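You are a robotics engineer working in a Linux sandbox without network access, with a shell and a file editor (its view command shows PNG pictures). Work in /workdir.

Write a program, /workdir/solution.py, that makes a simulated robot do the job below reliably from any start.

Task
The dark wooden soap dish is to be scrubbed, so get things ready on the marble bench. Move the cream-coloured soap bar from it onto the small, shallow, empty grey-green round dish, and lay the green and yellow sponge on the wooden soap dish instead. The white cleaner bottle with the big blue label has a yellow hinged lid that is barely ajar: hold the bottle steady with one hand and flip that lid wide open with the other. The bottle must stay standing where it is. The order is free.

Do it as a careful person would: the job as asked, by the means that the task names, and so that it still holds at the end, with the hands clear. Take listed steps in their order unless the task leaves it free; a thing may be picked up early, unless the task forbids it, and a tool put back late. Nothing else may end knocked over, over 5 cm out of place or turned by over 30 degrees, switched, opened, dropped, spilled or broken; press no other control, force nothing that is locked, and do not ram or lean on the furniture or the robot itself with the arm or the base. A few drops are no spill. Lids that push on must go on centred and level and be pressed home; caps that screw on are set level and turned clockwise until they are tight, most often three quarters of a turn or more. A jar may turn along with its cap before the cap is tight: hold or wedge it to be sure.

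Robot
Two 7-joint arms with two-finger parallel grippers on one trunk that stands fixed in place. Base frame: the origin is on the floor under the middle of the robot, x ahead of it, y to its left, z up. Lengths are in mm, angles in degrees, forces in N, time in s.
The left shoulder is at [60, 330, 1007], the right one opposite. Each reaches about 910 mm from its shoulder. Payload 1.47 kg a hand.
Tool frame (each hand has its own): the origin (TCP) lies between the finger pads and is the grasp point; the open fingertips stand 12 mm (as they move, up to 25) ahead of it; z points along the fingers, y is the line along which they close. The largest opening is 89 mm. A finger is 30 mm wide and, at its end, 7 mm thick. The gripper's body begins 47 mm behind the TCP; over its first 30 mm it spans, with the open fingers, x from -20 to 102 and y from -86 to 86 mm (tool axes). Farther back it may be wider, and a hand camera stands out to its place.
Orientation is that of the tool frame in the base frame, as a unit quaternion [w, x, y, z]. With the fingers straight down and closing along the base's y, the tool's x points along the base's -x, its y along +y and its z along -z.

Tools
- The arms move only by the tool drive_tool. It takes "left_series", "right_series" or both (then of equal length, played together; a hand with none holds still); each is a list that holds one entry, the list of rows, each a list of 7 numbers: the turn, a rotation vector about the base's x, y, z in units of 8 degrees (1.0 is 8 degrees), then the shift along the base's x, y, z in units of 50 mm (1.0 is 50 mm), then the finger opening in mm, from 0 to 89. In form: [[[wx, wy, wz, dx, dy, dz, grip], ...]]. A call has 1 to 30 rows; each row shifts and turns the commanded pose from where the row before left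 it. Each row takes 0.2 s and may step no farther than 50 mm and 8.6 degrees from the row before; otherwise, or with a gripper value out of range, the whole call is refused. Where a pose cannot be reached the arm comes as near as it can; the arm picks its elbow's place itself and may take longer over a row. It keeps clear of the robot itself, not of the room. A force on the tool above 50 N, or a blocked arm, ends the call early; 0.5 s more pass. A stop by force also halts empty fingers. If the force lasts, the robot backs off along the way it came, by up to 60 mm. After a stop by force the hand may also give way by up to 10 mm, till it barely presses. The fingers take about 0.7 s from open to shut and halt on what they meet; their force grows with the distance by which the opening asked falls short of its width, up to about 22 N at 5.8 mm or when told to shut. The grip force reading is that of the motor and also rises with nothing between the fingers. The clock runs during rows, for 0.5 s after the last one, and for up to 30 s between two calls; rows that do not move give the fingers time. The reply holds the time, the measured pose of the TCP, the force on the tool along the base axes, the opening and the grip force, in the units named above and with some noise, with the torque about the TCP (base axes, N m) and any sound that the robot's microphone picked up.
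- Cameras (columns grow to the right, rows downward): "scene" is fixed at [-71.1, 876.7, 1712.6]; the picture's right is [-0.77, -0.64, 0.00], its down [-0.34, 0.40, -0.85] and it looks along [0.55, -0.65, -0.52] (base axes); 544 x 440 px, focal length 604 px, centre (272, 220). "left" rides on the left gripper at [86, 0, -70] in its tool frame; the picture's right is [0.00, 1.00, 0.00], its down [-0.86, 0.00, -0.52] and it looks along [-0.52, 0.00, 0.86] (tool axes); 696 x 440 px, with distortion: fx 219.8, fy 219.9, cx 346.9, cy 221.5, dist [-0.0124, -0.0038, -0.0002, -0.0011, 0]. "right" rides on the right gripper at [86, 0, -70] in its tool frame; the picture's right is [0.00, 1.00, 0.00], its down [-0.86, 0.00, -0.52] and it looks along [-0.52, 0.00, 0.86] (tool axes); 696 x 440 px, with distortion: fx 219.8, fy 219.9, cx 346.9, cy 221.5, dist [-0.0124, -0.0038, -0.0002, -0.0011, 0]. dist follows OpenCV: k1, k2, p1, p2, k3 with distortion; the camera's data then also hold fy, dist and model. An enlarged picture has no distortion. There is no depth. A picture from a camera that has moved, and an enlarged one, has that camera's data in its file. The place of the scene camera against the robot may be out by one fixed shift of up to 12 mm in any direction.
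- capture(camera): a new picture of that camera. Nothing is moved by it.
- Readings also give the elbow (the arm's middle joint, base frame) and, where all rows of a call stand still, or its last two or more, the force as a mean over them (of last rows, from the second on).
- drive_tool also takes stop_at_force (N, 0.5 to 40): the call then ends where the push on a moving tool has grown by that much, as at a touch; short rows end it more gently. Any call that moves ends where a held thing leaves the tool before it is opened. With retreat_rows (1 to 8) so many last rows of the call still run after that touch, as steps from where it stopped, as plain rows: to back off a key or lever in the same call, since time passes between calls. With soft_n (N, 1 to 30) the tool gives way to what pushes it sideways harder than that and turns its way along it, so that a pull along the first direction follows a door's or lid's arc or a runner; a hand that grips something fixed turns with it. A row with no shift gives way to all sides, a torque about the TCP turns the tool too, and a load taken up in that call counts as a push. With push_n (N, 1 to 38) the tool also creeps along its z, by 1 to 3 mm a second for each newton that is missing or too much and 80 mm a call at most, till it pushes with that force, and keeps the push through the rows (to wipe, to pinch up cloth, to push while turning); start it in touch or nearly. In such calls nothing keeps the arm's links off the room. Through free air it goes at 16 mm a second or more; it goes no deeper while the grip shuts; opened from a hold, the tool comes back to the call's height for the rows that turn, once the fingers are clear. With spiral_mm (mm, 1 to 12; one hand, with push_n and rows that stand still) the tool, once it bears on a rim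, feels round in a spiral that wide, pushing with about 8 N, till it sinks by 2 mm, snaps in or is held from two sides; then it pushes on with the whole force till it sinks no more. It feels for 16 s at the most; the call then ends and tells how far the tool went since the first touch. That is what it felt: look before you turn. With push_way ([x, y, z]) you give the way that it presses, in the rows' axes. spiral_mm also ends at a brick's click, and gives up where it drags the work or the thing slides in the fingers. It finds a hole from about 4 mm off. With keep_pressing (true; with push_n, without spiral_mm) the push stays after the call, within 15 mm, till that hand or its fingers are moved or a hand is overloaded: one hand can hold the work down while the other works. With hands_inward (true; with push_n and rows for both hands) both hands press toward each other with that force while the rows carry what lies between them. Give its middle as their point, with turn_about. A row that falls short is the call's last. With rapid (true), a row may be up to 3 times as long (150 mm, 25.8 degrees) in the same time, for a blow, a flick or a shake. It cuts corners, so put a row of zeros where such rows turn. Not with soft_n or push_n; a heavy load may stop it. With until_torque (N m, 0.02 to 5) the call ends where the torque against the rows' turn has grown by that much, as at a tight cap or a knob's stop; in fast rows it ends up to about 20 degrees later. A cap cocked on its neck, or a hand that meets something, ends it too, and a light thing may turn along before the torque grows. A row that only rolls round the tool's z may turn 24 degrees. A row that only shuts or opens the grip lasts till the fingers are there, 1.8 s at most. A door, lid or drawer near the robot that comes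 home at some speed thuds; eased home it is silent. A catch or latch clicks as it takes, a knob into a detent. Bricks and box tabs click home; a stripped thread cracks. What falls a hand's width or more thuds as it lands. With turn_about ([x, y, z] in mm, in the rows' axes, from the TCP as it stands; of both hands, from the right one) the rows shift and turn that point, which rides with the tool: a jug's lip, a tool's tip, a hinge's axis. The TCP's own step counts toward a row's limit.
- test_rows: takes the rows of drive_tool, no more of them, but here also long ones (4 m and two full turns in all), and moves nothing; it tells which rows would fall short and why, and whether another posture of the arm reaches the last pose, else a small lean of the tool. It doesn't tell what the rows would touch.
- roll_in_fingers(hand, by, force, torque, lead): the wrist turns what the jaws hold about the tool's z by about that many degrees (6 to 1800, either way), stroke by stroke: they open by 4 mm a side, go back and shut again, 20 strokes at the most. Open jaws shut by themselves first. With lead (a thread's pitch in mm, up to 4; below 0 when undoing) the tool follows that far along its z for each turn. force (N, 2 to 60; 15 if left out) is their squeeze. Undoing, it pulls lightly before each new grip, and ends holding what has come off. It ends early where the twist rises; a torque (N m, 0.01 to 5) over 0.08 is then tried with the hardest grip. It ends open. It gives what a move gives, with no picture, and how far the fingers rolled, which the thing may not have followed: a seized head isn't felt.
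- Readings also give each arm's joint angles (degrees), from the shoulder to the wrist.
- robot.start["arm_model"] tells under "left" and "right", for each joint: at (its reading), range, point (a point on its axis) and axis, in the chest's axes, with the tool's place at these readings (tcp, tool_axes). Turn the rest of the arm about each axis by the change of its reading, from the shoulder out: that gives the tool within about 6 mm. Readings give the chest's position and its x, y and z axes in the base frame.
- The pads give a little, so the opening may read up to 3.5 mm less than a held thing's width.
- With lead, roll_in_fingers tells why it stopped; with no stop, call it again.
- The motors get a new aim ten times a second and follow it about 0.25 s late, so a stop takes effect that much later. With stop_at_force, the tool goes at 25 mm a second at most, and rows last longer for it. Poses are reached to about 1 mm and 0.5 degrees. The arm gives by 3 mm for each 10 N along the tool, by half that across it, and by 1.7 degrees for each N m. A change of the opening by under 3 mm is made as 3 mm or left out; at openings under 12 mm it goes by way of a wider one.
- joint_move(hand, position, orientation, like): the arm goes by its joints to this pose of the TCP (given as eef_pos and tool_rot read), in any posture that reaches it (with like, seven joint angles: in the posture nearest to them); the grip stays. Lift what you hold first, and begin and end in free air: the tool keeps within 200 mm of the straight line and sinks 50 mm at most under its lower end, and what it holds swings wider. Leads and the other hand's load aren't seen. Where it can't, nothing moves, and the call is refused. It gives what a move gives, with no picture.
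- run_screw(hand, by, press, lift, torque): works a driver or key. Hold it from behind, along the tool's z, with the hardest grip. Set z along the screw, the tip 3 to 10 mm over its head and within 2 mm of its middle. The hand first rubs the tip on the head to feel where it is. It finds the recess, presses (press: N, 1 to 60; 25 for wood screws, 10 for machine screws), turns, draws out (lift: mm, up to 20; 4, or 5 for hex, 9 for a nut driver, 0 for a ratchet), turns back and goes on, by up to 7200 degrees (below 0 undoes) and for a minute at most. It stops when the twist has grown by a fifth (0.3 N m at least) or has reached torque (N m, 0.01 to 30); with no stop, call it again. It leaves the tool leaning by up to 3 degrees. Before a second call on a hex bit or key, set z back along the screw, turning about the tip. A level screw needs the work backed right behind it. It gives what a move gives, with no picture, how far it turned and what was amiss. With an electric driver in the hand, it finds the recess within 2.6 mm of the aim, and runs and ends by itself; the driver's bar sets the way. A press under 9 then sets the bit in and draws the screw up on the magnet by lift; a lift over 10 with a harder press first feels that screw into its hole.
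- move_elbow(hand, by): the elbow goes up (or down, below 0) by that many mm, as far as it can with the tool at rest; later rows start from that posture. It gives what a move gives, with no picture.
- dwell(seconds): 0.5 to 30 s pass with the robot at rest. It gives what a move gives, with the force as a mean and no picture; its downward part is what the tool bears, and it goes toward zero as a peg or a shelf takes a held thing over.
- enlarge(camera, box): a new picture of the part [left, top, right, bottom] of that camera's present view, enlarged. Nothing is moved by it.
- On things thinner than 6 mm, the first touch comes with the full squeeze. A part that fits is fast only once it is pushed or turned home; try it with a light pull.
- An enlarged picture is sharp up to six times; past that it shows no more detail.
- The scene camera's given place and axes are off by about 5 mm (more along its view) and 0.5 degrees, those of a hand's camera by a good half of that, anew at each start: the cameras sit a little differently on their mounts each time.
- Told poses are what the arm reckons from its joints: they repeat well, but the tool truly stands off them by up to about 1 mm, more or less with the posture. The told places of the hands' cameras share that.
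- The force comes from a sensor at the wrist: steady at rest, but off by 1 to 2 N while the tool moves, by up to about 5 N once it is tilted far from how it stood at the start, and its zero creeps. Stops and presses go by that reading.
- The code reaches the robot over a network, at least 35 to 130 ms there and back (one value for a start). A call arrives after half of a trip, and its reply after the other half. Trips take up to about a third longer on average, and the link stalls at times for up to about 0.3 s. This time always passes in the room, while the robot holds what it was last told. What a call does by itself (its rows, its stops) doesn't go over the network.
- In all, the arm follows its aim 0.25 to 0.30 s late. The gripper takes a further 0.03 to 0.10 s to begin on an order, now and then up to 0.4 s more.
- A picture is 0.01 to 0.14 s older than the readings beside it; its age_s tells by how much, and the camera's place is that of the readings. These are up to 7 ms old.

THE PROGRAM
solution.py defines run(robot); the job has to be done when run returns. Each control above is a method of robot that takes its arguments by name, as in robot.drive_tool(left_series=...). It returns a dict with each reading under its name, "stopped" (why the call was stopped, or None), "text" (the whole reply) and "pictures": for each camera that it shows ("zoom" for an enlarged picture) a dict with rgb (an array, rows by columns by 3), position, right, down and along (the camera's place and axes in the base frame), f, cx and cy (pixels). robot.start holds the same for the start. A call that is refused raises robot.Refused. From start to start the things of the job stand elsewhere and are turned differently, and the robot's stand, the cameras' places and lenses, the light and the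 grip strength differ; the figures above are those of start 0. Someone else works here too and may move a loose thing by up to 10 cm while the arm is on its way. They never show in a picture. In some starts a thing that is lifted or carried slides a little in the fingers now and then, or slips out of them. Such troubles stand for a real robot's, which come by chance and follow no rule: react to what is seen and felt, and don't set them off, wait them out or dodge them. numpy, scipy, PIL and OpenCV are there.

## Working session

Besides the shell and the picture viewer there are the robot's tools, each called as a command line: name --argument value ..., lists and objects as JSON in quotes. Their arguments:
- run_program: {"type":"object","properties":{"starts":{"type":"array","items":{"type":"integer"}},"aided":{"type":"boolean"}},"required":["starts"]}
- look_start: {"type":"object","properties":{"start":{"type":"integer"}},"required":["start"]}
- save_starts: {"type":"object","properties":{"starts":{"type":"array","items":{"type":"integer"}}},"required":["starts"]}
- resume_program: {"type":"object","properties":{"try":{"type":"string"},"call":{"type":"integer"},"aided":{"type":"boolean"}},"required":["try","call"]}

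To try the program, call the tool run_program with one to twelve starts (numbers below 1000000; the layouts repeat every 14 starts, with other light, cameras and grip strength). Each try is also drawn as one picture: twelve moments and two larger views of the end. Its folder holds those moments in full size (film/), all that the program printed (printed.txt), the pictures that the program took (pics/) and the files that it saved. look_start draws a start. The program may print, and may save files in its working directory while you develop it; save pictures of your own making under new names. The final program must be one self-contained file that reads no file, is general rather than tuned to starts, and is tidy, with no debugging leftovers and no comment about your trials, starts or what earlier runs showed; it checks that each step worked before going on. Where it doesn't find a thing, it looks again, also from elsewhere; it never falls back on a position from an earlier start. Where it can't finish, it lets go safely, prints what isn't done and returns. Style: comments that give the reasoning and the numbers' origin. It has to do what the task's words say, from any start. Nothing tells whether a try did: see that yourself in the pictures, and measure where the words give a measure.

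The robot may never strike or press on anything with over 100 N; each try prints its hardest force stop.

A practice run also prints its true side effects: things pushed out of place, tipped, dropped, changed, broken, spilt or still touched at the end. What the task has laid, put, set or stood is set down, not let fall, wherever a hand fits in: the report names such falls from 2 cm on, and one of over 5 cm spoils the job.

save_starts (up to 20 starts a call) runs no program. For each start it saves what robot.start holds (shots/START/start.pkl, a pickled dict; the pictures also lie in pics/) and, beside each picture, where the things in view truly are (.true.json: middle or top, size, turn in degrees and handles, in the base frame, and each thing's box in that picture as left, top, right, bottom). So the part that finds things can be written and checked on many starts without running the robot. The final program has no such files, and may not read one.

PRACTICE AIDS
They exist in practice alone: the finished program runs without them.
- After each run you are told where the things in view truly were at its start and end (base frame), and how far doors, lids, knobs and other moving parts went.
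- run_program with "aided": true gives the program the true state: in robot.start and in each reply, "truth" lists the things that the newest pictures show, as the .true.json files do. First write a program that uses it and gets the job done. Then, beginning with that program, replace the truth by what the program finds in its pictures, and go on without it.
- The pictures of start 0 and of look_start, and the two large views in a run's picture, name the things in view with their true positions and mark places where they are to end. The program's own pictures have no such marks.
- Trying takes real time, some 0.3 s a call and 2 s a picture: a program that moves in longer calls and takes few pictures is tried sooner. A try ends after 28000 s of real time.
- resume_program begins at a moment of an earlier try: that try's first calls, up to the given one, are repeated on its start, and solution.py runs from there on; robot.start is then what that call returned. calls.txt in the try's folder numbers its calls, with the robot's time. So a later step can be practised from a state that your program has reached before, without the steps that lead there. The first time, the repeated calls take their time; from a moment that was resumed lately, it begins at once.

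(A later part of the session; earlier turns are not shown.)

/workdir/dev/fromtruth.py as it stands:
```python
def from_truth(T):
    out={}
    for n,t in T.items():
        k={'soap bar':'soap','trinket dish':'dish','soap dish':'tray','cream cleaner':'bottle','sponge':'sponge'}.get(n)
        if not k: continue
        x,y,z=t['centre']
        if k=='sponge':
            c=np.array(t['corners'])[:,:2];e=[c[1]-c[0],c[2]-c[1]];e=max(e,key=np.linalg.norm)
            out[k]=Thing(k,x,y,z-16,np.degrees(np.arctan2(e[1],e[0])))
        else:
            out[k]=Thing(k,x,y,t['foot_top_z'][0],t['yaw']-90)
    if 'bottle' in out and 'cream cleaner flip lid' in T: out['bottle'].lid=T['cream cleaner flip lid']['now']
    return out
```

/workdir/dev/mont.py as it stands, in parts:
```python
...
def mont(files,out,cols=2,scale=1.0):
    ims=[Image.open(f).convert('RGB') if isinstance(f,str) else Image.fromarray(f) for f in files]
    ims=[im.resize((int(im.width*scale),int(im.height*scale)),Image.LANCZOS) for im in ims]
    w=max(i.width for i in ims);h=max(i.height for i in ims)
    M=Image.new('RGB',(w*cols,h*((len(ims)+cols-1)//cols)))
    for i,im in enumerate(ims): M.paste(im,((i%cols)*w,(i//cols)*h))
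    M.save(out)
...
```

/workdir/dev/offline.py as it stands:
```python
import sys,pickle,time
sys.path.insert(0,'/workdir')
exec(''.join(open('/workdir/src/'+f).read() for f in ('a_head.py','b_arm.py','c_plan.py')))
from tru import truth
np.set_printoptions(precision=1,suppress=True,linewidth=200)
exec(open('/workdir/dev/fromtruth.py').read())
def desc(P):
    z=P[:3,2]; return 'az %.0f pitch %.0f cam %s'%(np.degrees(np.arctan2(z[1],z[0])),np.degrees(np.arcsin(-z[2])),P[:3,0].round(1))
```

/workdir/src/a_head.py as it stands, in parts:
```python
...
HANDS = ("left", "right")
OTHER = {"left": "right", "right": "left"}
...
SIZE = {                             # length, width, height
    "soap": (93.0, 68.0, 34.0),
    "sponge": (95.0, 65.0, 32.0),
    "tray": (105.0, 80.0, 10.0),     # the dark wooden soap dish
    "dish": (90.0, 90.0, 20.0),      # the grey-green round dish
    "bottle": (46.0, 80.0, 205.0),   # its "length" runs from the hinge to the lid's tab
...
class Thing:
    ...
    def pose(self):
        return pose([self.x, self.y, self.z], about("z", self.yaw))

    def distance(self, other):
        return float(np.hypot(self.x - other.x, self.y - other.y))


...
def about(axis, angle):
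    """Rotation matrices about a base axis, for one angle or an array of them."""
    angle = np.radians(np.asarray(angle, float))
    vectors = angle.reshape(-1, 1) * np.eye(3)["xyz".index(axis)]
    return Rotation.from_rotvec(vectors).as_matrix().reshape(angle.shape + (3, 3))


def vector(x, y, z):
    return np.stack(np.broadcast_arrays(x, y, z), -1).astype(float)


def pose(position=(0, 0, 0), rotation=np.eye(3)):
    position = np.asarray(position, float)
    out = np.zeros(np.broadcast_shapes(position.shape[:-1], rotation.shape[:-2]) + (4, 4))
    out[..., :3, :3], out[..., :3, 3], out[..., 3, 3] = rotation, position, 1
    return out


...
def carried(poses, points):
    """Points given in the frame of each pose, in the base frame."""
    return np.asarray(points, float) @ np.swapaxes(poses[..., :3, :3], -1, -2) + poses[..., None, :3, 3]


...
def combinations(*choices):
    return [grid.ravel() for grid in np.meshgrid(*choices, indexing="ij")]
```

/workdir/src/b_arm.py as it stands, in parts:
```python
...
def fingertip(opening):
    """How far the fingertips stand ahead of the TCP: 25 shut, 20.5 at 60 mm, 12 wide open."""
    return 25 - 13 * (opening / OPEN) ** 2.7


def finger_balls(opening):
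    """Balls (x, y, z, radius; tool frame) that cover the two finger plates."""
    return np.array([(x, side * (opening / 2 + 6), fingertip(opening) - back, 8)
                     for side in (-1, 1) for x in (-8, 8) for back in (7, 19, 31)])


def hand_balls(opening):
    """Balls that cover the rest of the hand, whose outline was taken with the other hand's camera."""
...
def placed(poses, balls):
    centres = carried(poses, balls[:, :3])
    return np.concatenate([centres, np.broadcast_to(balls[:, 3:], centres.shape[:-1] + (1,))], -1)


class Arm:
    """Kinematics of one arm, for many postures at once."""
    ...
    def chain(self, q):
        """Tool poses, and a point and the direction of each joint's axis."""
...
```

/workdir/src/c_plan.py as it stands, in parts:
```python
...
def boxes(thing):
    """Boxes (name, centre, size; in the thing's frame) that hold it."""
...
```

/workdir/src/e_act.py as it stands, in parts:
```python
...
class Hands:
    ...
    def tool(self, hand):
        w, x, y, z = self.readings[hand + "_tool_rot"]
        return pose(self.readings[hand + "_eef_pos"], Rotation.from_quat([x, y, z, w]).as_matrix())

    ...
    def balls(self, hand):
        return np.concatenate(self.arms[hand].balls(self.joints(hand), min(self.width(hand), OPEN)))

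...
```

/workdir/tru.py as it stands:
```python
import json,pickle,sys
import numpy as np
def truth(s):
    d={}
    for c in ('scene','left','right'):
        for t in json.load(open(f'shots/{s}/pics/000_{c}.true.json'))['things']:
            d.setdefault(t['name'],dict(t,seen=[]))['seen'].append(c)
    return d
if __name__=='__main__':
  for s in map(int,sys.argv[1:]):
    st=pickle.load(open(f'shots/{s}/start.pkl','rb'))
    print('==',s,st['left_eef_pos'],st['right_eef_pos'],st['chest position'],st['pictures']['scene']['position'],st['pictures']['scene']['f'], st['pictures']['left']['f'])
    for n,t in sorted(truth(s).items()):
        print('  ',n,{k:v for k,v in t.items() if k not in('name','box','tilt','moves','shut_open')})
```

View /tmp/m.png

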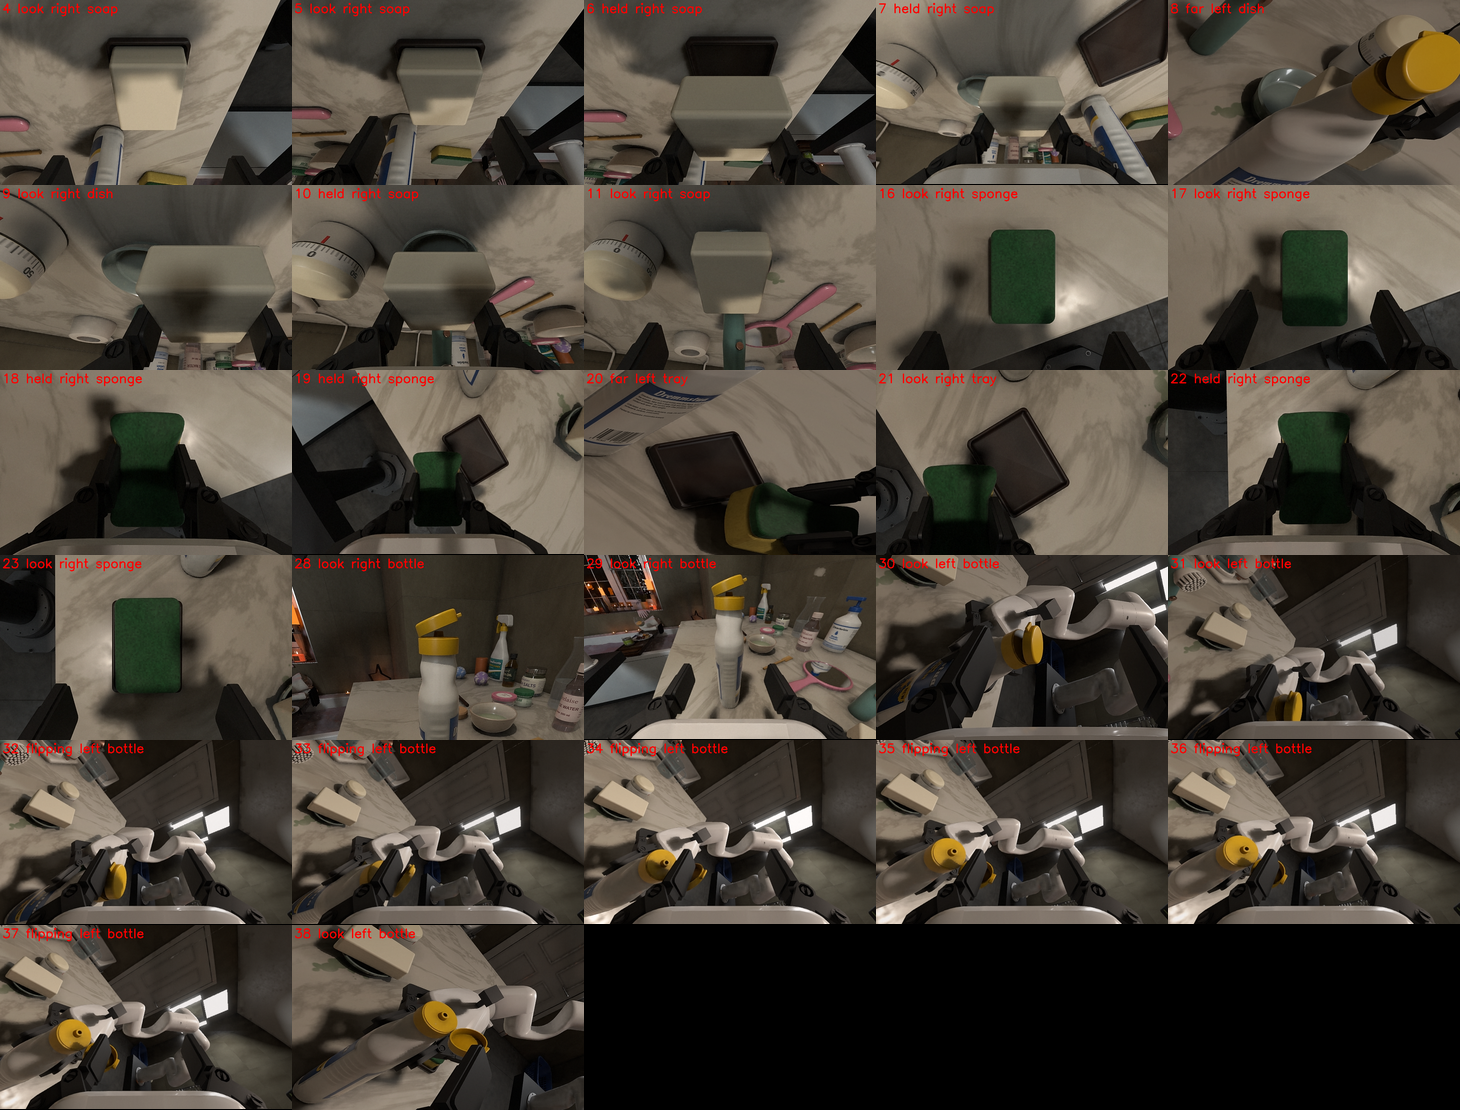

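```bash
cd /workdir && cat > dev/data.py <<'E'
import glob,pickle
def load(pattern):
    out=[]
    for d in sorted(glob.glob('/workdir/runs/'+pattern)):
        try: R=pickle.load(open(d+'/looks.pkl','rb'))
        except Exception as e: continue
        for i,r in enumerate(R): r['id']='%s#%d'%(d.split('/')[-1],i); r['start']=int(d.split('start')[-1]); out.append(r)
    return out
def toolpose(r,hand):
    w,x,y,z=r['S'][hand+'_tool_rot']; return pose(r['S'][hand+'_eef_pos'],Rotation.from_quat([x,y,z,w]).as_matrix())
E
cat > /tmp/f.py <<'E'
exec(open('dev/offline.py').read()); exec(open('dev/data.py').read())
from dev.mont import mont
D=load('01[245]_*')
ims=[]
for r in D:
    if r['tag']=='look' and r['name']=='sponge' and r['S'][r['hand']+'_gripper_width']>85 and len(ims)<8:
        p=r['pic']; T=toolpose(r,r['hand'])
        if T[2,3]>940 or T[0,3]<620 or T[2,2]>-0.9: continue
        # re-project into a canonical camera at the told place
        A=np.array([p['right'],p['down'],p['along']])@T[:3,:3]; o=(p['position']-T[:3,3])@T[:3,:3]
        print(r['id'],r['hand'],o,p['f'],r['S'][r['hand']+'_gripper_width'])
        im=cv2.resize((255*(p['rgb']/255.)**.6).astype('uint8'),None,fx=2,fy=2,interpolation=cv2.INTER_CUBIC)
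        for s in(-1,1):
            c=np.array([[x,s*y,z] for x in(-15.5,15.5) for y in(44.5,51) for z in(12,-26)])
            d=(c-o)@A.T; uv=2*(p['f']*d[:,:2]/d[:,2:]+[p['cx'],p['cy']])
            for q in uv: cv2.circle(im,tuple(np.round(q-.5).astype(int).tolist()),2,(255,0,0),-1)
        ims.append(im[460:,200:1200])
mont(ims[:6],'/tmp/m.png',2,.8)
E
python /tmp/f.py
```

```text
014_start0#17 left [ 86.3   0.4 -69.9] 343.5 88.7
015_start10#17 left [ 86.3   0.3 -69.9] 342.3 88.8
015_start12#17 left [ 85.8   0.  -69.8] 343.6 88.7
015_start3#17 left [ 86.4   0.5 -69.8] 342.3 88.8
015_start4#17 left [ 86.2  -0.3 -69.7] 355.3 88.9
015_start4#27 right [ 86.   -0.9 -70.2] 351.4 88.4
015_start9#17 left [ 86.6   0.3 -69.8] 354.1 88.7
```

View /tmp/m.png

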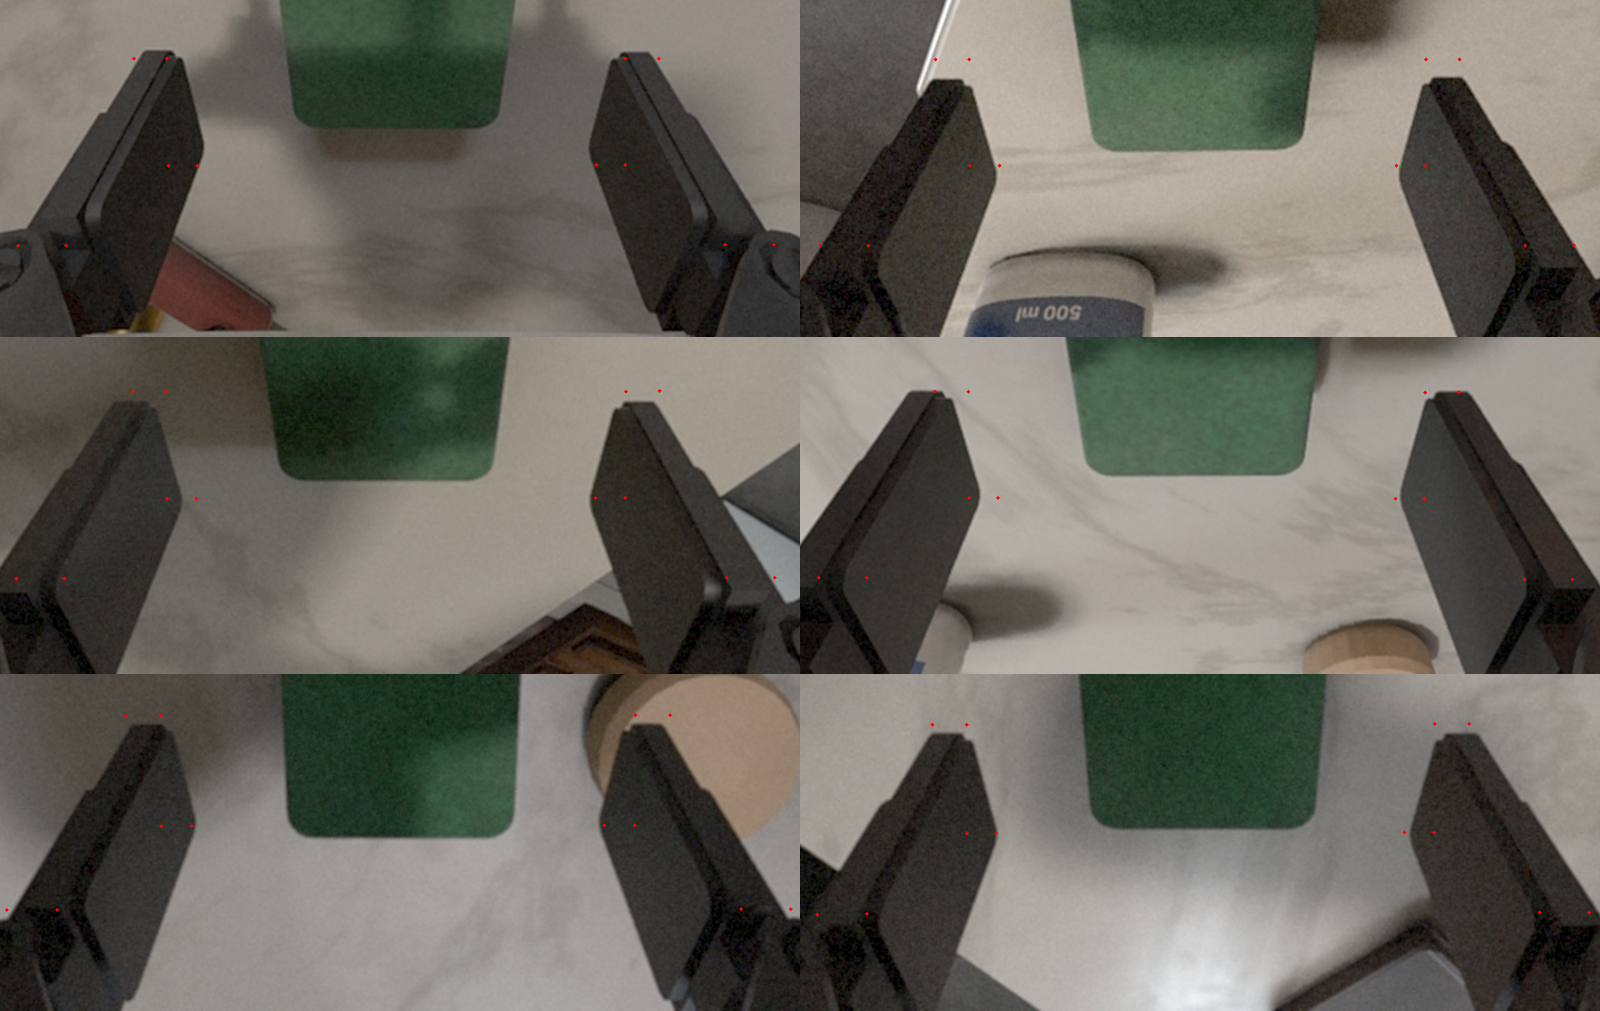

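```bash
cd /workdir && cat > src/d_see.py <<'E'
# ---------------------------------------------------------------- seeing

class View:
    """A picture of a hand's camera, which truly stands off its told place by shift (its own axes).

    Colours are kept as logarithms: differences between them are then the same under any
    exposure and colour cast.
    """

    def __init__(self, picture, shift):
        rgb, self.f = picture["rgb"], picture["f"]
        self.centre = np.array([picture["cx"], picture["cy"]]) - 0.5
        if picture.get("dist") is not None:
            lens = np.array([[self.f, 0, self.centre[0]], [0, picture["fy"], self.centre[1]], [0, 0, 1]])
            rgb = cv2.undistort(rgb, lens, np.array(picture["dist"]))
        self.axes = np.array([picture[axis] for axis in ("right", "down", "along")])
        self.origin = picture["position"] + shift @ self.axes
        self.colour = np.log(cv2.GaussianBlur(rgb.astype(np.float32), (0, 0), 0.8) + 8)

    def depth(self, points):
        return (points - self.origin) @ self.axes[2]

    def project(self, points):
        local = (points - self.origin) @ self.axes.T
        return self.centre + self.f * local[..., :2] / np.maximum(local[..., 2:], 1)

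    def sample(self, image, points):
        """The image's values at points (two or more axes of them); NaN outside the picture."""
        pixels = self.project(points).astype(np.float32).reshape(-1, points.shape[-2], 2)
        values = cv2.remap(image, pixels, None, cv2.INTER_LINEAR, borderValue=(np.nan,) * 3)
        return values.reshape(points.shape[:-1] + image.shape[2:])

    def covered(self, things, balls, within=np.inf):
        """The pixels taken up by these things, and by those balls that are within this depth."""
        mask = np.zeros(self.colour.shape[:2], np.uint8)
        corners = np.array(combinations(*3 * [(-0.5, 0.5)])).T
        for thing in things:
            for _, centre, size in boxes(thing):
                points = carried(thing.pose, centre + corners * np.add(size, 6))
                points = points[self.depth(points) > 10]
                if len(points):
                    cv2.fillConvexPoly(mask, cv2.convexHull(self.project(points).astype(np.int32)), 1)
        for *centre, radius in balls:
            if radius + 5 < self.depth(np.array(centre)) < within:
                ray = centre - self.origin
                side = np.cross(ray, self.axes[2] + 0.01)
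                rim = np.array([side, np.cross(ray, side)])
                rim = centre + 1.1 * radius * circle(12) @ (rim / np.linalg.norm(rim, axis=1, keepdims=True))
                cv2.fillConvexPoly(mask, cv2.convexHull(self.project(rim).astype(np.int32)), 1)
        return mask > 0


def circle(count):
    angle = np.arange(count) * 2 * np.pi / count
    return np.stack([np.cos(angle), np.sin(angle)], -1)
E
cat > /tmp/f.py <<'E'
exec(open('dev/offline.py').read()); exec(open('dev/data.py').read()); exec(open('src/d_see.py').read())
np.set_printoptions(precision=2)
D=load('01[245]_*')
B=np.array([[1/3,1/3,1/3],[-1,1,0],[0,1,-1]])
st={}
gx,gy=np.meshgrid(np.arange(570,800,10.),np.arange(-350,350,10.))
for r in D:
    if r['tag']!='survey': continue
    v=View(r['pic'],np.zeros(3)); T=from_truth(r['T'])
    m=v.sample(v.colour,vector(gx,gy,840)).reshape(-1,3); w=np.nanmedian(m,0)
    st.setdefault('white',[]).append(B@w)
    for n,t in T.items():
        if t.z<800: continue
        if n=='tray' and min(t.distance(T['soap']),t.distance(T['sponge']))<90: continue
        if n=='dish' and t.distance(T['soap'])<90: continue
        g=np.array(combinations(np.linspace(-1,1,7),np.linspace(-1,1,7))).T*(10 if n=='bottle' else 22)
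        z={'bottle':218 if t.lid<30 else 205,'dish':12}.get(n,SIZE[n][2])
        c=v.sample(v.colour,carried(t.pose,np.c_[g,np.full(len(g),z)])[None])[0]
        st.setdefault(n,[]).append(B@(np.nanmedian(c,0)-w))
print('bright, G-R, G-B')
for n,a in st.items():
    a=np.array(a); print(n,len(a)); print(np.nanpercentile(a,[0,3,15,50,85,97,100],axis=0).T)
E
python /tmp/f.py
```

```text
bright, G-R, G-B
white 136
[[ 4.83  4.87  4.93  5.02  5.09  5.13  5.22]
 [-0.19 -0.12 -0.09 -0.08 -0.05 -0.02  0.  ]
 [ 0.04  0.04  0.06  0.11  0.13  0.15  0.16]]
soap 136
[[-0.07  0.18  0.2   0.25  0.3   0.33  0.36]
 [-0.16 -0.02 -0.01 -0.01 -0.    0.01  0.08]
 [ 0.01  0.02  0.03  0.04  0.05  0.05  1.03]]
dish 28
[[-0.28 -0.28 -0.27 -0.23 -0.19 -0.11  0.11]
 [-0.15 -0.15  0.11  0.12  0.12  0.13  0.13]
 [-0.04 -0.04 -0.03 -0.02 -0.01  0.52  0.59]]
sponge 122
[[-1.12 -1.08 -0.99 -0.88 -0.76 -0.42  0.07]
 [ 0.01  0.26  0.43  0.52  0.55  0.55  0.57]
 [-0.05  0.13  0.24  0.3   0.32  0.33  0.34]]
bottle 136
[[-0.57 -0.54 -0.46 -0.4  -0.2   0.05  0.21]
 [-0.22 -0.21 -0.2  -0.19 -0.17 -0.1  -0.06]
 [ 0.41  0.76  1.31  1.49  1.59  1.66  1.71]]
tray 56
[[-1.13 -1.12 -1.11 -0.82 -0.7  -0.49 -0.17]
 [-0.12 -0.11 -0.11 -0.07 -0.04 -0.03 -0.02]
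 [-0.07 -0.05 -0.04 -0.02  0.    0.01  0.02]]
```

```bash
cd /workdir && cat >> src/d_see.py <<'E'


def climb(score, best, step, levels):
    """Pattern search: the best of a grid of five values a parameter, then of one half as wide."""
    grid = np.array(combinations(*len(step) * [(0, -1, 1, -2, 2)])).T * step
    for level in range(levels):
        trials = best + grid / 2 ** level
        best = trials[score(trials, step[0] / 2 ** level).argmax()]
    return best


def step_across(view, image, edges, outward, band):
    """How much higher the image is just inside the edges than outside: at most 1; NaN where hidden."""
    band = np.maximum(band, 1.5 * view.depth(edges.reshape(-1, 3)[0]) / view.f)
    rise = view.sample(image, edges - band * outward) - view.sample(image, edges + band * outward)
    return np.tanh(1.5 * np.maximum(rise, -0.3))


# Colours are told as brightness, green over red and green over blue, all against the marble's.
TINT = np.array([[1 / 3, 1 / 3, 1 / 3], [-1, 1, 0], [0, 1, -1]], np.float32).T
# Per flat thing: its measured colour, the spread allowed, the mix of the three in which its
# outline shows as a step of about 1, and the radius of its corners.
LOOKS = {
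    "soap": ((0.26, -0.01, 0.04), (0.12, 0.05, 0.05), (3.5, 0, 2), 4),
    "sponge": ((-0.85, 0.5, 0.3), (0.4, 0.15, 0.15), (0, 2.5, 0), 8),
    "tray": ((-0.9, -0.07, -0.02), (0.3, 0.08, 0.08), (-1.4, 0, 0), 5),
    "dish": ((-0.23, 0.12, -0.02), (0.25, 0.05, 0.06), (-0.5, 7, 0), 45),
}
# The part that shows this colour, from and to which height: the sponge is green only on top,
# and the dish's wall leans inward below its rim.
SHOWS = {"soap": (1, 33), "sponge": (25, 32), "tray": (1, 9), "dish": (8, 20)}


def outline(name):
    """Points round a flat thing and the outward directions at them."""
    half, corner = np.array(SIZE[name][:2]) / 2, LOOKS[name][3]
    ring = circle(96) * (half + 5)
    core = np.clip(ring, corner - half, half - corner)
    outward = (ring - core) / np.linalg.norm(ring - core, axis=1, keepdims=True)
    return vector(*(core + corner * outward).T, 0), vector(*outward.T, 0)


class FlatFit:
    """Fits the outline of a flat thing (x, y, yaw) to what the views show beside what hides it."""

    def __init__(self, name, views, hidden):
        self.name, self.views = name, views
        mix = TINT @ np.float32(LOOKS[name][2])
        self.images = [np.where(mask, np.nan, view.colour @ mix) for view, mask in zip(views, hidden)]

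    def steps(self, trials, z, band):
        frames = pose(vector(trials[:, 0], trials[:, 1], z), about("z", trials[:, 2]))
        points, outward = outline(self.name)
        points, outward = carried(frames, points), outward @ np.swapaxes(frames[:, :3, :3], 1, 2)
        out = []
        for view, image in zip(self.views, self.images):
            # A side that faces the camera ends at its lower edge, the others at the upper one.
            facing = ((view.origin - points) * outward).sum(-1) > 0
            edges = points + vector(0, 0, np.where(facing, *SHOWS[self.name]))
            out.append(step_across(view, image, edges, outward, band))
        return np.concatenate(out, 1)

    def near(self, guess, yaws=(0,)):
        """The best fit within about 25 mm of the guess, its mean step, and the share of it in sight."""
        def score(trials, band):
            return np.nansum(self.steps(trials, guess.z, band), 1)

        shifts = np.arange(-15, 16, 5) if len(yaws) > 1 else np.arange(-6, 7, 6)
        trials = [guess.x, guess.y, guess.yaw] + np.array(combinations(shifts, shifts, yaws)).T
        best = climb(score, trials[score(trials, 6).argmax()], [3, 3, 4], 4)
        steps = self.steps(best[None], guess.z, 2)
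        seen = np.isfinite(steps)
        thing = replace(guess, x=best[0], y=best[1], yaw=guess.yaw if self.name == "dish" else best[2])
        return thing, np.nansum(steps) / max(seen.sum(), 1), seen.mean()


def camera_shift(view, tool, opening):
    """How far a hand's camera is off its told place, from its fingers before the light marble."""
    tip, pad, along = fingertip(opening), opening / 2, np.linspace(0, 1, 12)[:, None]
    edges, outward = [], []
    for side in (-1, 1):
        # The plate's edges that make its outline: ends, and the outward direction.
        for start, end, out in (((15.5, pad + 6.5, tip - 2), (15.5, pad + 6.5, tip - 10), (0, 1, 0)),
                                ((15.5, pad + 2, tip), (15.5, pad + 5.5, tip), (0.8, 0, 0.6)),
                                ((11, pad, tip), (-11, pad, tip), (0, -1, 0)),
                                ((-15.5, pad, tip - 5), (-15.5, pad, tip - 26), (0, -1, 0))):
            edges.append((start + along * np.subtract(end, start)) * [1, side, 1])
            outward.append(np.tile(np.multiply(out, [1, side, 1]), (12, 1)))
    edges, outward = carried(tool, np.concatenate(edges)), np.concatenate(outward) @ tool[:3, :3].T
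    darkness = -view.colour.mean(-1)

    def score(shifts, band):
        return np.nansum(step_across(view, darkness, edges - (shifts @ view.axes)[:, None], outward, band), 1)

    shift = climb(score, np.zeros(3), [2.5, 2.5, 2.5], 5)
    return shift, score(shift[None], 1)[0] / len(edges)
E
cat > /tmp/f.py <<'E'
exec(open('dev/offline.py').read()); exec(open('dev/data.py').read()); exec(open('src/d_see.py').read())
np.set_printoptions(precision=1)
D=load('01[245]_*')
cal={}
for r in D:
    h=r['hand']
    if r['tag']!='survey' and r['S'][h+'_gripper_width']>87:
        v=View(r['pic'],np.zeros(3)); s,q=camera_shift(v,toolpose(r,h),88.7)
        if q>0.6: cal.setdefault((r['start'],h),[]).append(np.r_[s,q*10])
out={}
for k,a in sorted(cal.items()):
    a=np.array(a); a=a[np.argsort(-a[:,3])][:3]; print(k,len(cal[k]),*a); out[k]=a[0,:3]
print(np.mean(list(out.values()),0),np.std(list(out.values()),0))
pickle.dump(out,open('dev/cal.pkl','wb'))
E
python /tmp/f.py
```

```text
(0, 'left') 4 [ 0.   0.8 -4.4  9.4] [ 0.5  0.8 -4.2  9.3] [ 0.   1.2 -5.3  8.3]
(0, 'right') 5 [-3.  -0.3  0.8  9. ] [-0.9 -0.3  0.5  9. ] [-0.9 -0.9  0.3  8.6]
(1, 'left') 2 [ 2.2 -4.1  3.9  8.7] [ 2.2 -4.2  3.8  7.3]
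(1, 'right') 1 [ 1.1 -2.7  3.4  8.6]
(2, 'left') 2 [ 0.2 -0.9  5.5  7.1] [ 0.5 -1.4  5.2  6.6]
(2, 'right') 6 [ 3.4 -3.  -3.1  9.1] [ 3.  -3.4 -3.9  8.1] [ 3.4 -2.7 -3.8  7.8]
(3, 'left') 3 [1.4 1.6 6.6 9.6] [1.9 1.1 5.5 9.4] [1.4 1.9 6.6 7. ]
(3, 'right') 13 [-0.8 -3.3 -3.8  9.1] [ 0.9 -1.6 -2.3  8.9] [-0.6 -2.  -3.9  8.5]
(4, 'left') 5 [ 0.2 -2.  -3.1  9.1] [ 0.2 -2.2 -3.3  8.1] [ 0.2 -2.  -3.3  7.1]
(4, 'right') 6 [-0.2 -0.9  2.7  9.2] [-0.6 -1.4  1.6  9. ] [-0.3 -0.8  2.5  7.7]
(5, 'left') 4 [-0.8 -0.2  5.6  7.5] [-0.6 -0.2  5.6  7. ] [-0.8 -0.2  5.   6.7]
(5, 'right') 5 [0.9 1.1 3.3 9.3] [ 1.1 -0.6  4.1  8.7] [-1.2  0.   2.8  7.8]
(6, 'left') 4 [0.3 0.2 5.9 9.1] [ 0.3 -0.3  6.9  8.7] [0.6 0.2 6.1 6.6]
(6, 'right') 10 [ 0.2 -0.8 -2.5  8.7] [ 1.2 -1.9 -3.   8.1] [ 1.2  0.  -3.1  8. ]
(7, 'left') 3 [ 1.7 -0.6  3.3  8.2] [ 1.6 -0.8  3.6  7.7] [ 0.6 -0.6  2.5  6.3]
(7, 'right') 5 [-0.5  1.9  1.7  8.4] [0.2 0.9 1.2 7.9] [-0.6 -0.8  1.1  7.7]
(8, 'left') 2 [-2.7  0.2  3.9  9. ] [-1.9  0.6  3.9  6.4]
(8, 'right') 7 [ 0.3 -2.8  0.   9.5] [ 1.4 -1.7  0.6  8.8] [ 1.4 -1.1  0.5  7.3]
(9, 'left') 4 [-1.4 -2.2  6.4  9.4] [-1.2 -2.3  5.9  8.6] [-1.2 -3.   5.6  7.1]
(9, 'right') 6 [-1.1 -3.   1.7  9. ] [-1.6 -2.2  0.9  8.1] [ 0.2 -1.9  2.   7.2]
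(10, 'left') 4 [ 0.  -3.1  1.6  9.8] [-0.3 -1.9  1.6  7.5] [ 0.3 -2.7  1.9  7.3]
(10, 'right') 4 [ 1.7 -3.1  2.3  8.8] [ 2.2 -2.7  2.8  8.5] [ 0.6 -1.4  4.1  7. ]
(11, 'left') 6 [0.9 0.6 3.1 6.8] [0.8 0.6 1.9 6.6] [0.8 0.6 3.1 6.5]
(11, 'right') 6 [-1.6 -0.8  4.5  9.4] [-2.5 -0.9  3.3  8.4] [-1.6 -1.1  3.3  7.9]
(12, 'left') 3 [ 2.2 -1.4  2.5  8.4] [ 2.  -0.9  2.5  7.5] [ 1.9 -1.4  3.   7.5]
(12, 'right') 3 [-0.9 -2.   2.3  9.5] [-1.2 -2.2  0.8  7.4] [-1.6 -1.9  1.7  6.7]
(13, 'right') 4 [-2.5 -0.9 -0.5  9.4] [-2.8 -1.4  0.   9. ] [-2.5 -0.9  0.5  8.3]
[ 0.1 -1.2  2. ] [1.5 1.6 3.1]
```

```bash
cd /workdir && cat >> dev/data.py <<'E'
_mounts={}
def camtool(r):
    """the tool pose that goes with the picture"""
    p=r['pic']; C=pose(p['position'],np.array([p['right'],p['down'],p['along']]).T)
    if not _mounts:
        st=pickle.load(open('/workdir/shots/0/start.pkl','rb')); q=st['pictures']['left']
        _mounts[0]=np.linalg.inv(toolpose({'S':st},'left'))@pose(q['position'],np.array([q['right'],q['down'],q['along']]).T)
    return C@np.linalg.inv(_mounts[0])
_arms={}
def arms(r):
    if not _arms:
        st=pickle.load(open('/workdir/shots/0/start.pkl','rb')); _arms.update({h:Arm(st,h) for h in HANDS})
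    return _arms
def allballs(r):
    h=r['hand']; o=OTHER[h]; w=min(r['S'][h+'_gripper_width'],89)
    own=placed(camtool(r),np.concatenate([finger_balls(w),hand_balls(w)[:14]]))
    return np.concatenate([own,*arms(r)[o].balls(np.array(r['S'][o+'_joint angles']),min(r['S'][o+'_gripper_width'],89))])
E
cat > /tmp/f.py <<'E'
exec(open('dev/offline.py').read()); exec(open('dev/data.py').read()); exec(open('src/d_see.py').read())
np.set_printoptions(precision=1)
for s in (0,1,5,9,20,1400):
    st=pickle.load(open(f'/workdir/shots/{s}/start.pkl','rb'))
    for h in HANDS:
        q=st['pictures'][h]; M=np.linalg.inv(toolpose({'S':st},h))@pose(q['position'],np.array([q['right'],q['down'],q['along']]).T)
        print(s,h,M[:3,3],M[:3,2]*100,q['f'],q['cx'],q['cy'],q['dist']*1000)
D=load('01[245]_*')
cal={}
for r in D:
    h=r['hand']
    if r['tag']!='survey' and r['S'][h+'_gripper_width']>87:
        v=View(r['pic'],np.zeros(3)); s,q=camera_shift(v,camtool(r),88.7)
        if q>0.6: cal.setdefault((r['start'],h),[]).append(np.r_[s,q*10])
out={}
for k,a in sorted(cal.items()):
    a=np.array(a); a=a[np.argsort(-a[:,3])][:3]; out[k]=a[0,:3]
    if k[1]=='right': print(k,len(cal[k]),*a)
print(np.mean(list(out.values()),0),np.std(list(out.values()),0))
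pickle.dump(out,open('dev/cal.pkl','wb'))
E
python /tmp/f.py
```

```text
0 left [ 86.8   0.2 -70. ] [-51.7  -0.   85.6] 219.8 346.9 221.5 [-12.4  -3.8  -0.2  -1.1   0. ]
0 right [ 87.4  -0.7 -70.4] [-51.7   0.1  85.6] 219.8 346.9 221.5 [-12.4  -3.8  -0.2  -1.1   0. ]
1 left [ 86.6  -0.5 -69.8] [-51.6   0.   85.7] 219.8 346.9 221.5 [-12.4  -3.8  -0.2  -1.1   0. ]
1 right [ 86.2  -1.3 -70.7] [-51.6   0.1  85.7] 219.8 346.9 221.5 [-12.4  -3.8  -0.2  -1.1   0. ]
5 left [ 86.1   0.6 -69.8] [-51.7   0.1  85.6] 219.8 346.9 221.5 [-12.4  -3.8  -0.2  -1.1   0. ]
5 right [ 86.8   0.8 -70.5] [-51.7   0.1  85.6] 219.8 346.9 221.5 [-12.4  -3.8  -0.2  -1.1   0. ]
9 left [ 86.1  -0.3 -69.9] [-51.6   0.   85.6] 219.8 346.9 221.5 [-12.4  -3.8  -0.2  -1.1   0. ]
9 right [ 85.   -0.5 -70.5] [-51.6  -0.1  85.6] 219.8 346.9 221.5 [-12.4  -3.8  -0.2  -1.1   0. ]
20 left [ 86.2   0.  -69.7] [-51.6  -0.2  85.6] 219.8 346.9 221.5 [-12.4  -3.8  -0.2  -1.1   0. ]
20 right [ 86.7  -0.5 -70.2] [-51.8  -0.2  85.5] 219.8 346.9 221.5 [-12.4  -3.8  -0.2  -1.1   0. ]
1400 left [ 85.7  -0.1 -69.9] [-51.8   0.   85.5] 219.8 346.9 221.5 [-12.4  -3.8  -0.2  -1.1   0. ]
1400 right [ 85.1   1.  -70.4] [-51.8   0.   85.6] 219.8 346.9 221.5 [-12.4  -3.8  -0.2  -1.1   0. ]
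(0, 'right') 5 [-2.2  0.2  0.5  9. ] [-2.2  0.5 -0.3  9. ] [-2.2  0.2 -0.3  8.6]
(1, 'right') 1 [ 0.8 -0.9  3.4  8.6]
(2, 'right') 5 [ 2.5 -2.2 -3.4  9.1] [ 2.7 -2.3 -3.4  8. ] [ 2.5 -2.2 -3.9  7.8]
(3, 'right') 13 [ 0.2 -2.2 -3.3  9.1] [ 0.  -2.  -2.7  8.9] [ 0.2 -2.  -3.   8.5]
(4, 'right') 6 [-1.6 -0.5  2.5  9.2] [-1.6 -0.5  1.9  9. ] [-1.6 -0.5  2.3  7.7]
(5, 'right') 5 [-0.2  0.8  3.9  9.3] [0.  0.6 3.9 8. ] [-0.3  0.8  3.   7.8]
(6, 'right') 10 [ 1.6 -0.2 -3.1  8.6] [ 1.4 -0.2 -3.4  8.1] [ 1.6 -0.2 -4.1  8. ]
(7, 'right') 5 [-1.4  1.4  1.1  8.2] [-1.2  1.1  1.6  7.7] [-1.1  1.1  1.4  7.5]
(8, 'right') 7 [ 0.3 -1.1 -0.5  9.4] [ 0.3 -1.1  0.3  8.8] [ 0.3 -1.1  0.3  7.3]
(9, 'right') 5 [-0.3 -1.9  1.6  8.7] [-0.3 -1.9  0.6  7.7] [-0.2 -2.2  1.7  7.3]
(10, 'right') 4 [ 1.2 -1.7  3.   8.8] [ 1.2 -1.6  3.6  8.5] [ 1.2 -1.6  3.4  7. ]
(11, 'right') 6 [-1.9 -0.2  3.8  9.4] [-1.9  0.2  3.1  7.8] [-1.6 -0.3  3.9  7.6]
(12, 'right') 4 [-0.2 -1.9  1.6  9.5] [-0.2 -1.4  1.9  7.5] [-0.2 -1.7  1.4  6.7]
(13, 'right') 4 [-2.   0.  -0.8  9.4] [-2.  0.  0.  9.] [-2.   0.  -0.3  8.5]
[ 0.  -0.6  2.1] [1.4 1.4 3.2]
```

```bash
cd /workdir && python - <<'E'
p='dev/data.py';s=open(p).read()
s=s.replace("_mounts[0]=np.linalg.inv(toolpose({'S':st},'left'))@pose(q['position'],np.array([q['right'],q['down'],q['along']]).T)","_mounts[0]=pose([86,0,-70],np.array([[0,1,0],[-.856,0,-.517],[-.517,0,.856]]).T)")
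open(p,'w').write(s)
E
cat > /tmp/g.py <<'E'
exec(open('dev/offline.py').read()); exec(open('dev/data.py').read()); exec(open('src/d_see.py').read())
D=load('015_start[39]')
for s in (3,9):
  for h in HANDS:
    print(s,h,*[(camtool(r)-toolpose(r,h))[:3,3] for r in D if r['start']==s and r['hand']==h and r['tag'] in('look','survey')][:12])
    print('  fk',*[(camtool(r)-arms(r)[h].chain(np.array(r['S'][h+'_joint angles']))[0])[:3,3] for r in D if r['start']==s and r['hand']==h and r['tag'] in('look','survey')][:12])
E
python /tmp/g.py; python /tmp/f.py | tail -1
```

```text
3 left [0.3 0.2 0.1] [ 0.1  0.3 -0. ] [-0.3  0.9 -0.2] [ 0.   0.5 -0.2] [0.1 0.6 0.1] [0.2 0.3 0.1] [0.1 0.5 0.1] [-0.2  0.3 -0.2] [ 0.1  0.5 -0.2] [-0.1  0.4  0.1]
  fk [0.5 0.1 0.4] [0.6 0.6 0. ] [-0.   0.9 -0.1] [ 0.3 -0.3 -0.1] [-0.   0.2 -0.6] [0.5 0.2 0.3] [ 0.3  0.8 -0. ] [ 0.1  0.7 -0.4] [ 0.3  0.7 -0.7] [0.3 1.2 0.7]
3 right [-0.4  1.3  0.8] [-0.2  1.1  0.9] [-0.8  1.2  0.5] [-0.4  1.   0.6] [-0.5  1.2  0.5] [-0.6  1.4  1. ] [-0.3  0.8  1. ] [-0.8  1.  -0.1] [-0.5  0.9  0.4] [-0.3  1.2  0.3] [-0.6  0.7  0.5] [-0.1  0.6  0.6]
  fk [-0.5  1.9  1.1] [-0.1  1.   1.1] [-0.9  1.3 -0.1] [-0.3  1.   0.9] [-0.6  1.3 -0. ] [-0.4  1.3  1.1] [-0.1  1.6  1.1] [-0.5  0.7 -0.7] [-0.4  1.  -0.2] [-0.3  1.4  0.2] [0.3 0.3 1. ] [-0.4  1.2  0.7]
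9 left [ 0.7 -0.6 -0.1] [ 0.5 -0.2 -0.2] [ 0.3 -0.1  0. ] [ 0.6 -0.4  0. ] [ 0.1 -0.1  0.1] [ 0.3 -0.4 -0. ] [ 0.6 -0.5 -0.1] [ 0.2 -0.6  0. ] [ 0.2 -0.2  0.4] [ 0.4 -0.3 -0.2]
  fk [ 0.7 -0.2 -0.1] [ 0.5 -0.5  0.5] [0.9 0.  0.5] [ 0.8 -0.   0.1] [0.8 0.4 0. ] [ 0.6 -1.3  0.1] [ 1.  -0.2  0. ] [ 0.4 -0.3 -0.2] [0.6 0.2 0.5] [ 0.7 -0.3  0.6]
9 right [ 1.4 -0.8  0.8] [ 1.  -0.4  0.4] [ 0.9 -0.1  0.5] [ 1.  -0.7  1.4] [ 1.3 -0.7  0.3] [ 1.5 -0.4  0.9] [ 1.1 -0.2  0.9] [ 1.1 -0.9  1. ] [ 1.  -0.5  0.3] [ 1.2 -0.5  0.4] [ 0.9 -1.2  0.8] [ 1.6 -0.7  0.7]
  fk [ 1.8 -1.   0.8] [1.3 0.3 0.2] [1.1 0.1 0.1] [ 1.4 -0.8  1.1] [ 1.   0.1 -0.2] [ 1.6 -0.2  0.2] [ 1.6 -0.5  1.2] [0.9 0.2 1.2] [ 0.5  0.1 -0.1] [ 0.8 -0.2  0.2] [ 1.4 -1.8  0.7] [ 1.5 -0.5  0.6]
[ 0.1 -1.3  1.7] [1.3 1.4 3.2]
```

```bash
cd /workdir && cat > /tmp/h.py <<'E'
exec(open('dev/offline.py').read()); exec(open('dev/data.py').read()); exec(open('src/d_see.py').read())
D=load('01[245]_*'); cal=pickle.load(open('dev/cal.pkl','rb')); rng=np.random.default_rng(0)
res={}
for r in D:
    if r['tag']!='look' or r['name']=='bottle': continue
    n=r['name']; T=from_truth(r['T']); t=T[n]
    if t.z<800 or (r['start'],r['hand']) not in cal: continue
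    v=View(r['pic'],cal[r['start'],r['hand']])
    occ=[o for k,o in T.items() if k=='bottle' or (k!=n and k in('soap','sponge'))]
    hid=v.covered(occ,allballs(r))
    g=replace(t,x=t.x+rng.uniform(-6,6),y=t.y+rng.uniform(-6,6),yaw=t.yaw+rng.uniform(-6,6))
    t0=time.time(); f,q,share=FlatFit(n,[v],[hid]).near(g); dt=time.time()-t0
    e=np.array([f.x-t.x,f.y-t.y,0]); 
    res.setdefault(n,[]).append((r['id'],np.linalg.norm(e),f.yaw-t.yaw,q,share,e@v.axes.T,np.degrees(np.arcsin(-v.axes[2,2]))))
for n,a in res.items():
    print(n,len(a),'err',np.percentile([x[1] for x in a],[50,90,100]),'yaw',np.percentile([abs(x[2]) for x in a],[50,90,100]),'q',100*np.percentile([x[3] for x in a],[0,10,50]),'share',100*np.percentile([x[4] for x in a],[0,10,50]),'bias',np.median([x[5] for x in a],0))
    for x in a:
        if x[1]>3.5 or x[3]<0.35: print('   %s err %.1f yaw %.1f q %.2f share %.2f %s look %.0f'%x)
print(dt)
E
python /tmp/h.py
```

```text
soap 42 err [2.4 4.5 9.1] yaw [ 0.6  3.7 13.5] q [15.8 34.3 57.2] share [57.3 78.2 83.3] bias [-0.6 -0.8 -0.2]
   014_start0#4 err 4.5 yaw -0.0 q 0.26 share 0.83 [ 3.1 -2.5 -2.1] look 49
   014_start0#5 err 5.5 yaw -0.2 q 0.16 share 0.83 [ 4.3 -2.6 -2.2] look 49
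   015_start10#5 err 3.8 yaw 4.1 q 0.43 share 0.57 [-2.   2.1  2.6] look 39
   015_start10#11 err 9.1 yaw -0.5 q 0.39 share 0.83 [8.7 1.7 2. ] look 39
   015_start11#5 err 4.0 yaw 0.7 q 0.29 share 0.72 [3.  1.7 2.1] look 39
   015_start12#4 err 6.1 yaw -0.0 q 0.68 share 0.83 [-1.1 -2.9 -5.3] look 29
   015_start12#11 err 6.1 yaw -10.8 q 0.52 share 0.83 [ 6.1 -0.3 -0.6] look 29
   015_start3#5 err 3.7 yaw 0.3 q 0.66 share 0.83 [-2.7 -2.5 -0.5] look 78
   015_start5#11 err 4.1 yaw 7.5 q 0.34 share 0.83 [ 4.  -0.3 -0.3] look 39
   015_start6#5 err 4.5 yaw 1.4 q 0.49 share 0.79 [-0.8 -2.8 -3.4] look 39
   015_start6#11 err 2.6 yaw 1.7 q 0.31 share 0.83 [-2.1 -1.  -1.2] look 39
   015_start7#5 err 3.7 yaw -1.0 q 0.50 share 0.83 [-2.6 -2.4 -1. ] look 69
   015_start8#4 err 3.7 yaw 1.0 q 0.57 share 0.83 [-3.5 -1.  -0.2] look 79
   015_start9#4 err 3.8 yaw -1.3 q 0.57 share 0.83 [3.5 1.6 0.3] look 79
dish 14 err [5.1 7.4 9.4] yaw [3.3 5.  5.7] q [35.7 45.8 63. ] share [19.8 26.4 44.8] bias [-2.2 -1.8 -0.5]
   012_start2#8 err 4.6 yaw 0.5 q 0.80 share 0.41 [-3.8 -2.5 -0.5] look 79
   014_start0#9 err 9.4 yaw -4.4 q 0.42 share 0.27 [-5.8  5.6  4.8] look 49
   015_start10#9 err 7.3 yaw 3.4 q 0.36 share 0.20 [ 4.6 -3.6 -4.5] look 38
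   015_start11#9 err 5.9 yaw 5.1 q 0.55 share 0.26 [ 5.2 -1.8 -2.2] look 39
   015_start12#9 err 3.9 yaw 0.6 q 0.57 share 0.52 [3.  1.2 2.1] look 29
   015_start3#9 err 5.4 yaw 3.3 q 0.82 share 0.38 [-4.  -3.6 -0.7] look 79
   015_start4#9 err 4.4 yaw 2.5 q 0.57 share 0.51 [-4.3 -1.1 -0.5] look 69
   015_start5#9 err 7.4 yaw -3.3 q 0.63 share 0.28 [ 6.7 -2.  -2.4] look 39
   015_start6#9 err 5.1 yaw 3.2 q 0.58 share 0.44 [4.8 1.2 1.5] look 39
   015_start7#9 err 5.3 yaw -1.3 q 0.63 share 0.46 [-4.6 -2.4 -1. ] look 69
   015_start8#9 err 5.0 yaw 4.6 q 0.70 share 0.46 [-4.4 -2.3 -0.5] look 79
sponge 62 err [1.9 2.8 3.9] yaw [0.4 1.  2.3] q [42.6 48.5 65. ] share [ 67.7 100.  100. ] bias [-0.1  0.8  0.4]
   015_start10#27 err 3.5 yaw -0.2 q 0.47 share 1.00 [-2.8  1.   1.9] look 29
   015_start3#26 err 3.9 yaw 0.8 q 0.49 share 1.00 [3.4 0.9 1.7] look 29
tray 13 err [ 5.   9.6 19.3] yaw [ 1.2 10.1 14.5] q [ 0.   0.2 92.6] share [ 0.   0.4 41.7] bias [-0.4 -0.1  0. ]
   012_start2#19 err 7.5 yaw -8.2 q 0.59 share 0.05 [-2.3  7.   1.4] look 79
   014_start0#31 err 9.2 yaw -5.3 q 0.00 share 0.00 [-8.5  3.4 -1.1] look 71
   015_start11#21 err 19.3 yaw -5.5 q 0.41 share 0.07 [19.1 -2.8  0.9] look 71
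   015_start13#21 err 4.6 yaw -14.5 q 0.01 share 0.02 [ 0.7 -4.5  0.7] look 81
   015_start3#31 err 6.5 yaw 5.0 q 0.00 share 0.00 [ 0.3 -3.2 -5.7] look 29
   015_start4#31 err 5.0 yaw -10.6 q 1.00 share 0.03 [-5.   0.4  0.1] look 69
   015_start5#21 err 5.1 yaw -0.2 q 0.93 share 0.64 [-5.   0.7 -0. ] look 89
   015_start7#21 err 5.0 yaw 0.5 q 0.95 share 0.83 [-4.1  3.   0. ] look 89
   015_start9#31 err 9.6 yaw 0.2 q 0.94 share 0.42 [-0.4 -8.2 -5. ] look 59
0.007174968719482422<string>:94: RuntimeWarning: invalid value encountered in divide
```

```bash
cd /workdir && cat >> dev/data.py <<'E'
def draw(v,im,t,col,zs=None):
    p,_=outline(t.name)
    for z in zs or SHOWS[t.name]:
        uv=v.project(carried(t.pose,p+[0,0,z]))
        cv2.polylines(im,[np.round(uv*16).astype(np.int32)],True,col,1,cv2.LINE_AA,4)
def shown(v,hid=None):
    im=(255*((np.exp(v.colour)-8).clip(0,255)/255)**.7).astype('uint8')
    if hid is not None: im[hid]=im[hid]*[.7,.7,1]+[0,0,0]
    return im
E
cat > /tmp/v.py <<'E'
exec(open('dev/offline.py').read()); exec(open('dev/data.py').read()); exec(open('src/d_see.py').read())
from dev.mont import mont
D={r['id']:r for r in load('01[245]_*')}; cal=pickle.load(open('dev/cal.pkl','rb')); ims=[]
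for i in sys.argv[1:]:
    r=D[i]; n=r['name']; T=from_truth(r['T']); t=T[n]
    v=View(r['pic'],cal[r['start'],r['hand']])
    hid=v.covered([o for k,o in T.items() if k=='bottle' or (k!=n and k in('soap','sponge'))],allballs(r))
    f,q,share=FlatFit(n,[v],[hid]).near(t); im=shown(v,hid); draw(v,im,t,(0,255,0)); draw(v,im,f,(255,0,0)); ims.append(im); print(i,f.distance(t),q)
mont(ims,'/tmp/m.png',2,1)
E
python /tmp/v.py 015_start7#21 015_start7#9 014_start0#5 015_start3#5 015_start12#4 015_start4#31
```

```text
015_start7#21 4.562071897723665 0.8845975875854493
015_start7#9 5.7118298293979315 0.5970360649956598
014_start0#5 4.275657844121768 0.2954440116882324
015_start3#5 2.5155764746872635 0.8149253845214843
015_start12#4 6.046693311223912 0.6847153663635254
015_start4#31 11.105319671220636 0.0<string>:94: RuntimeWarning: invalid value encountered in divide
<string>:32: RuntimeWarning: invalid value encountered in cast
```

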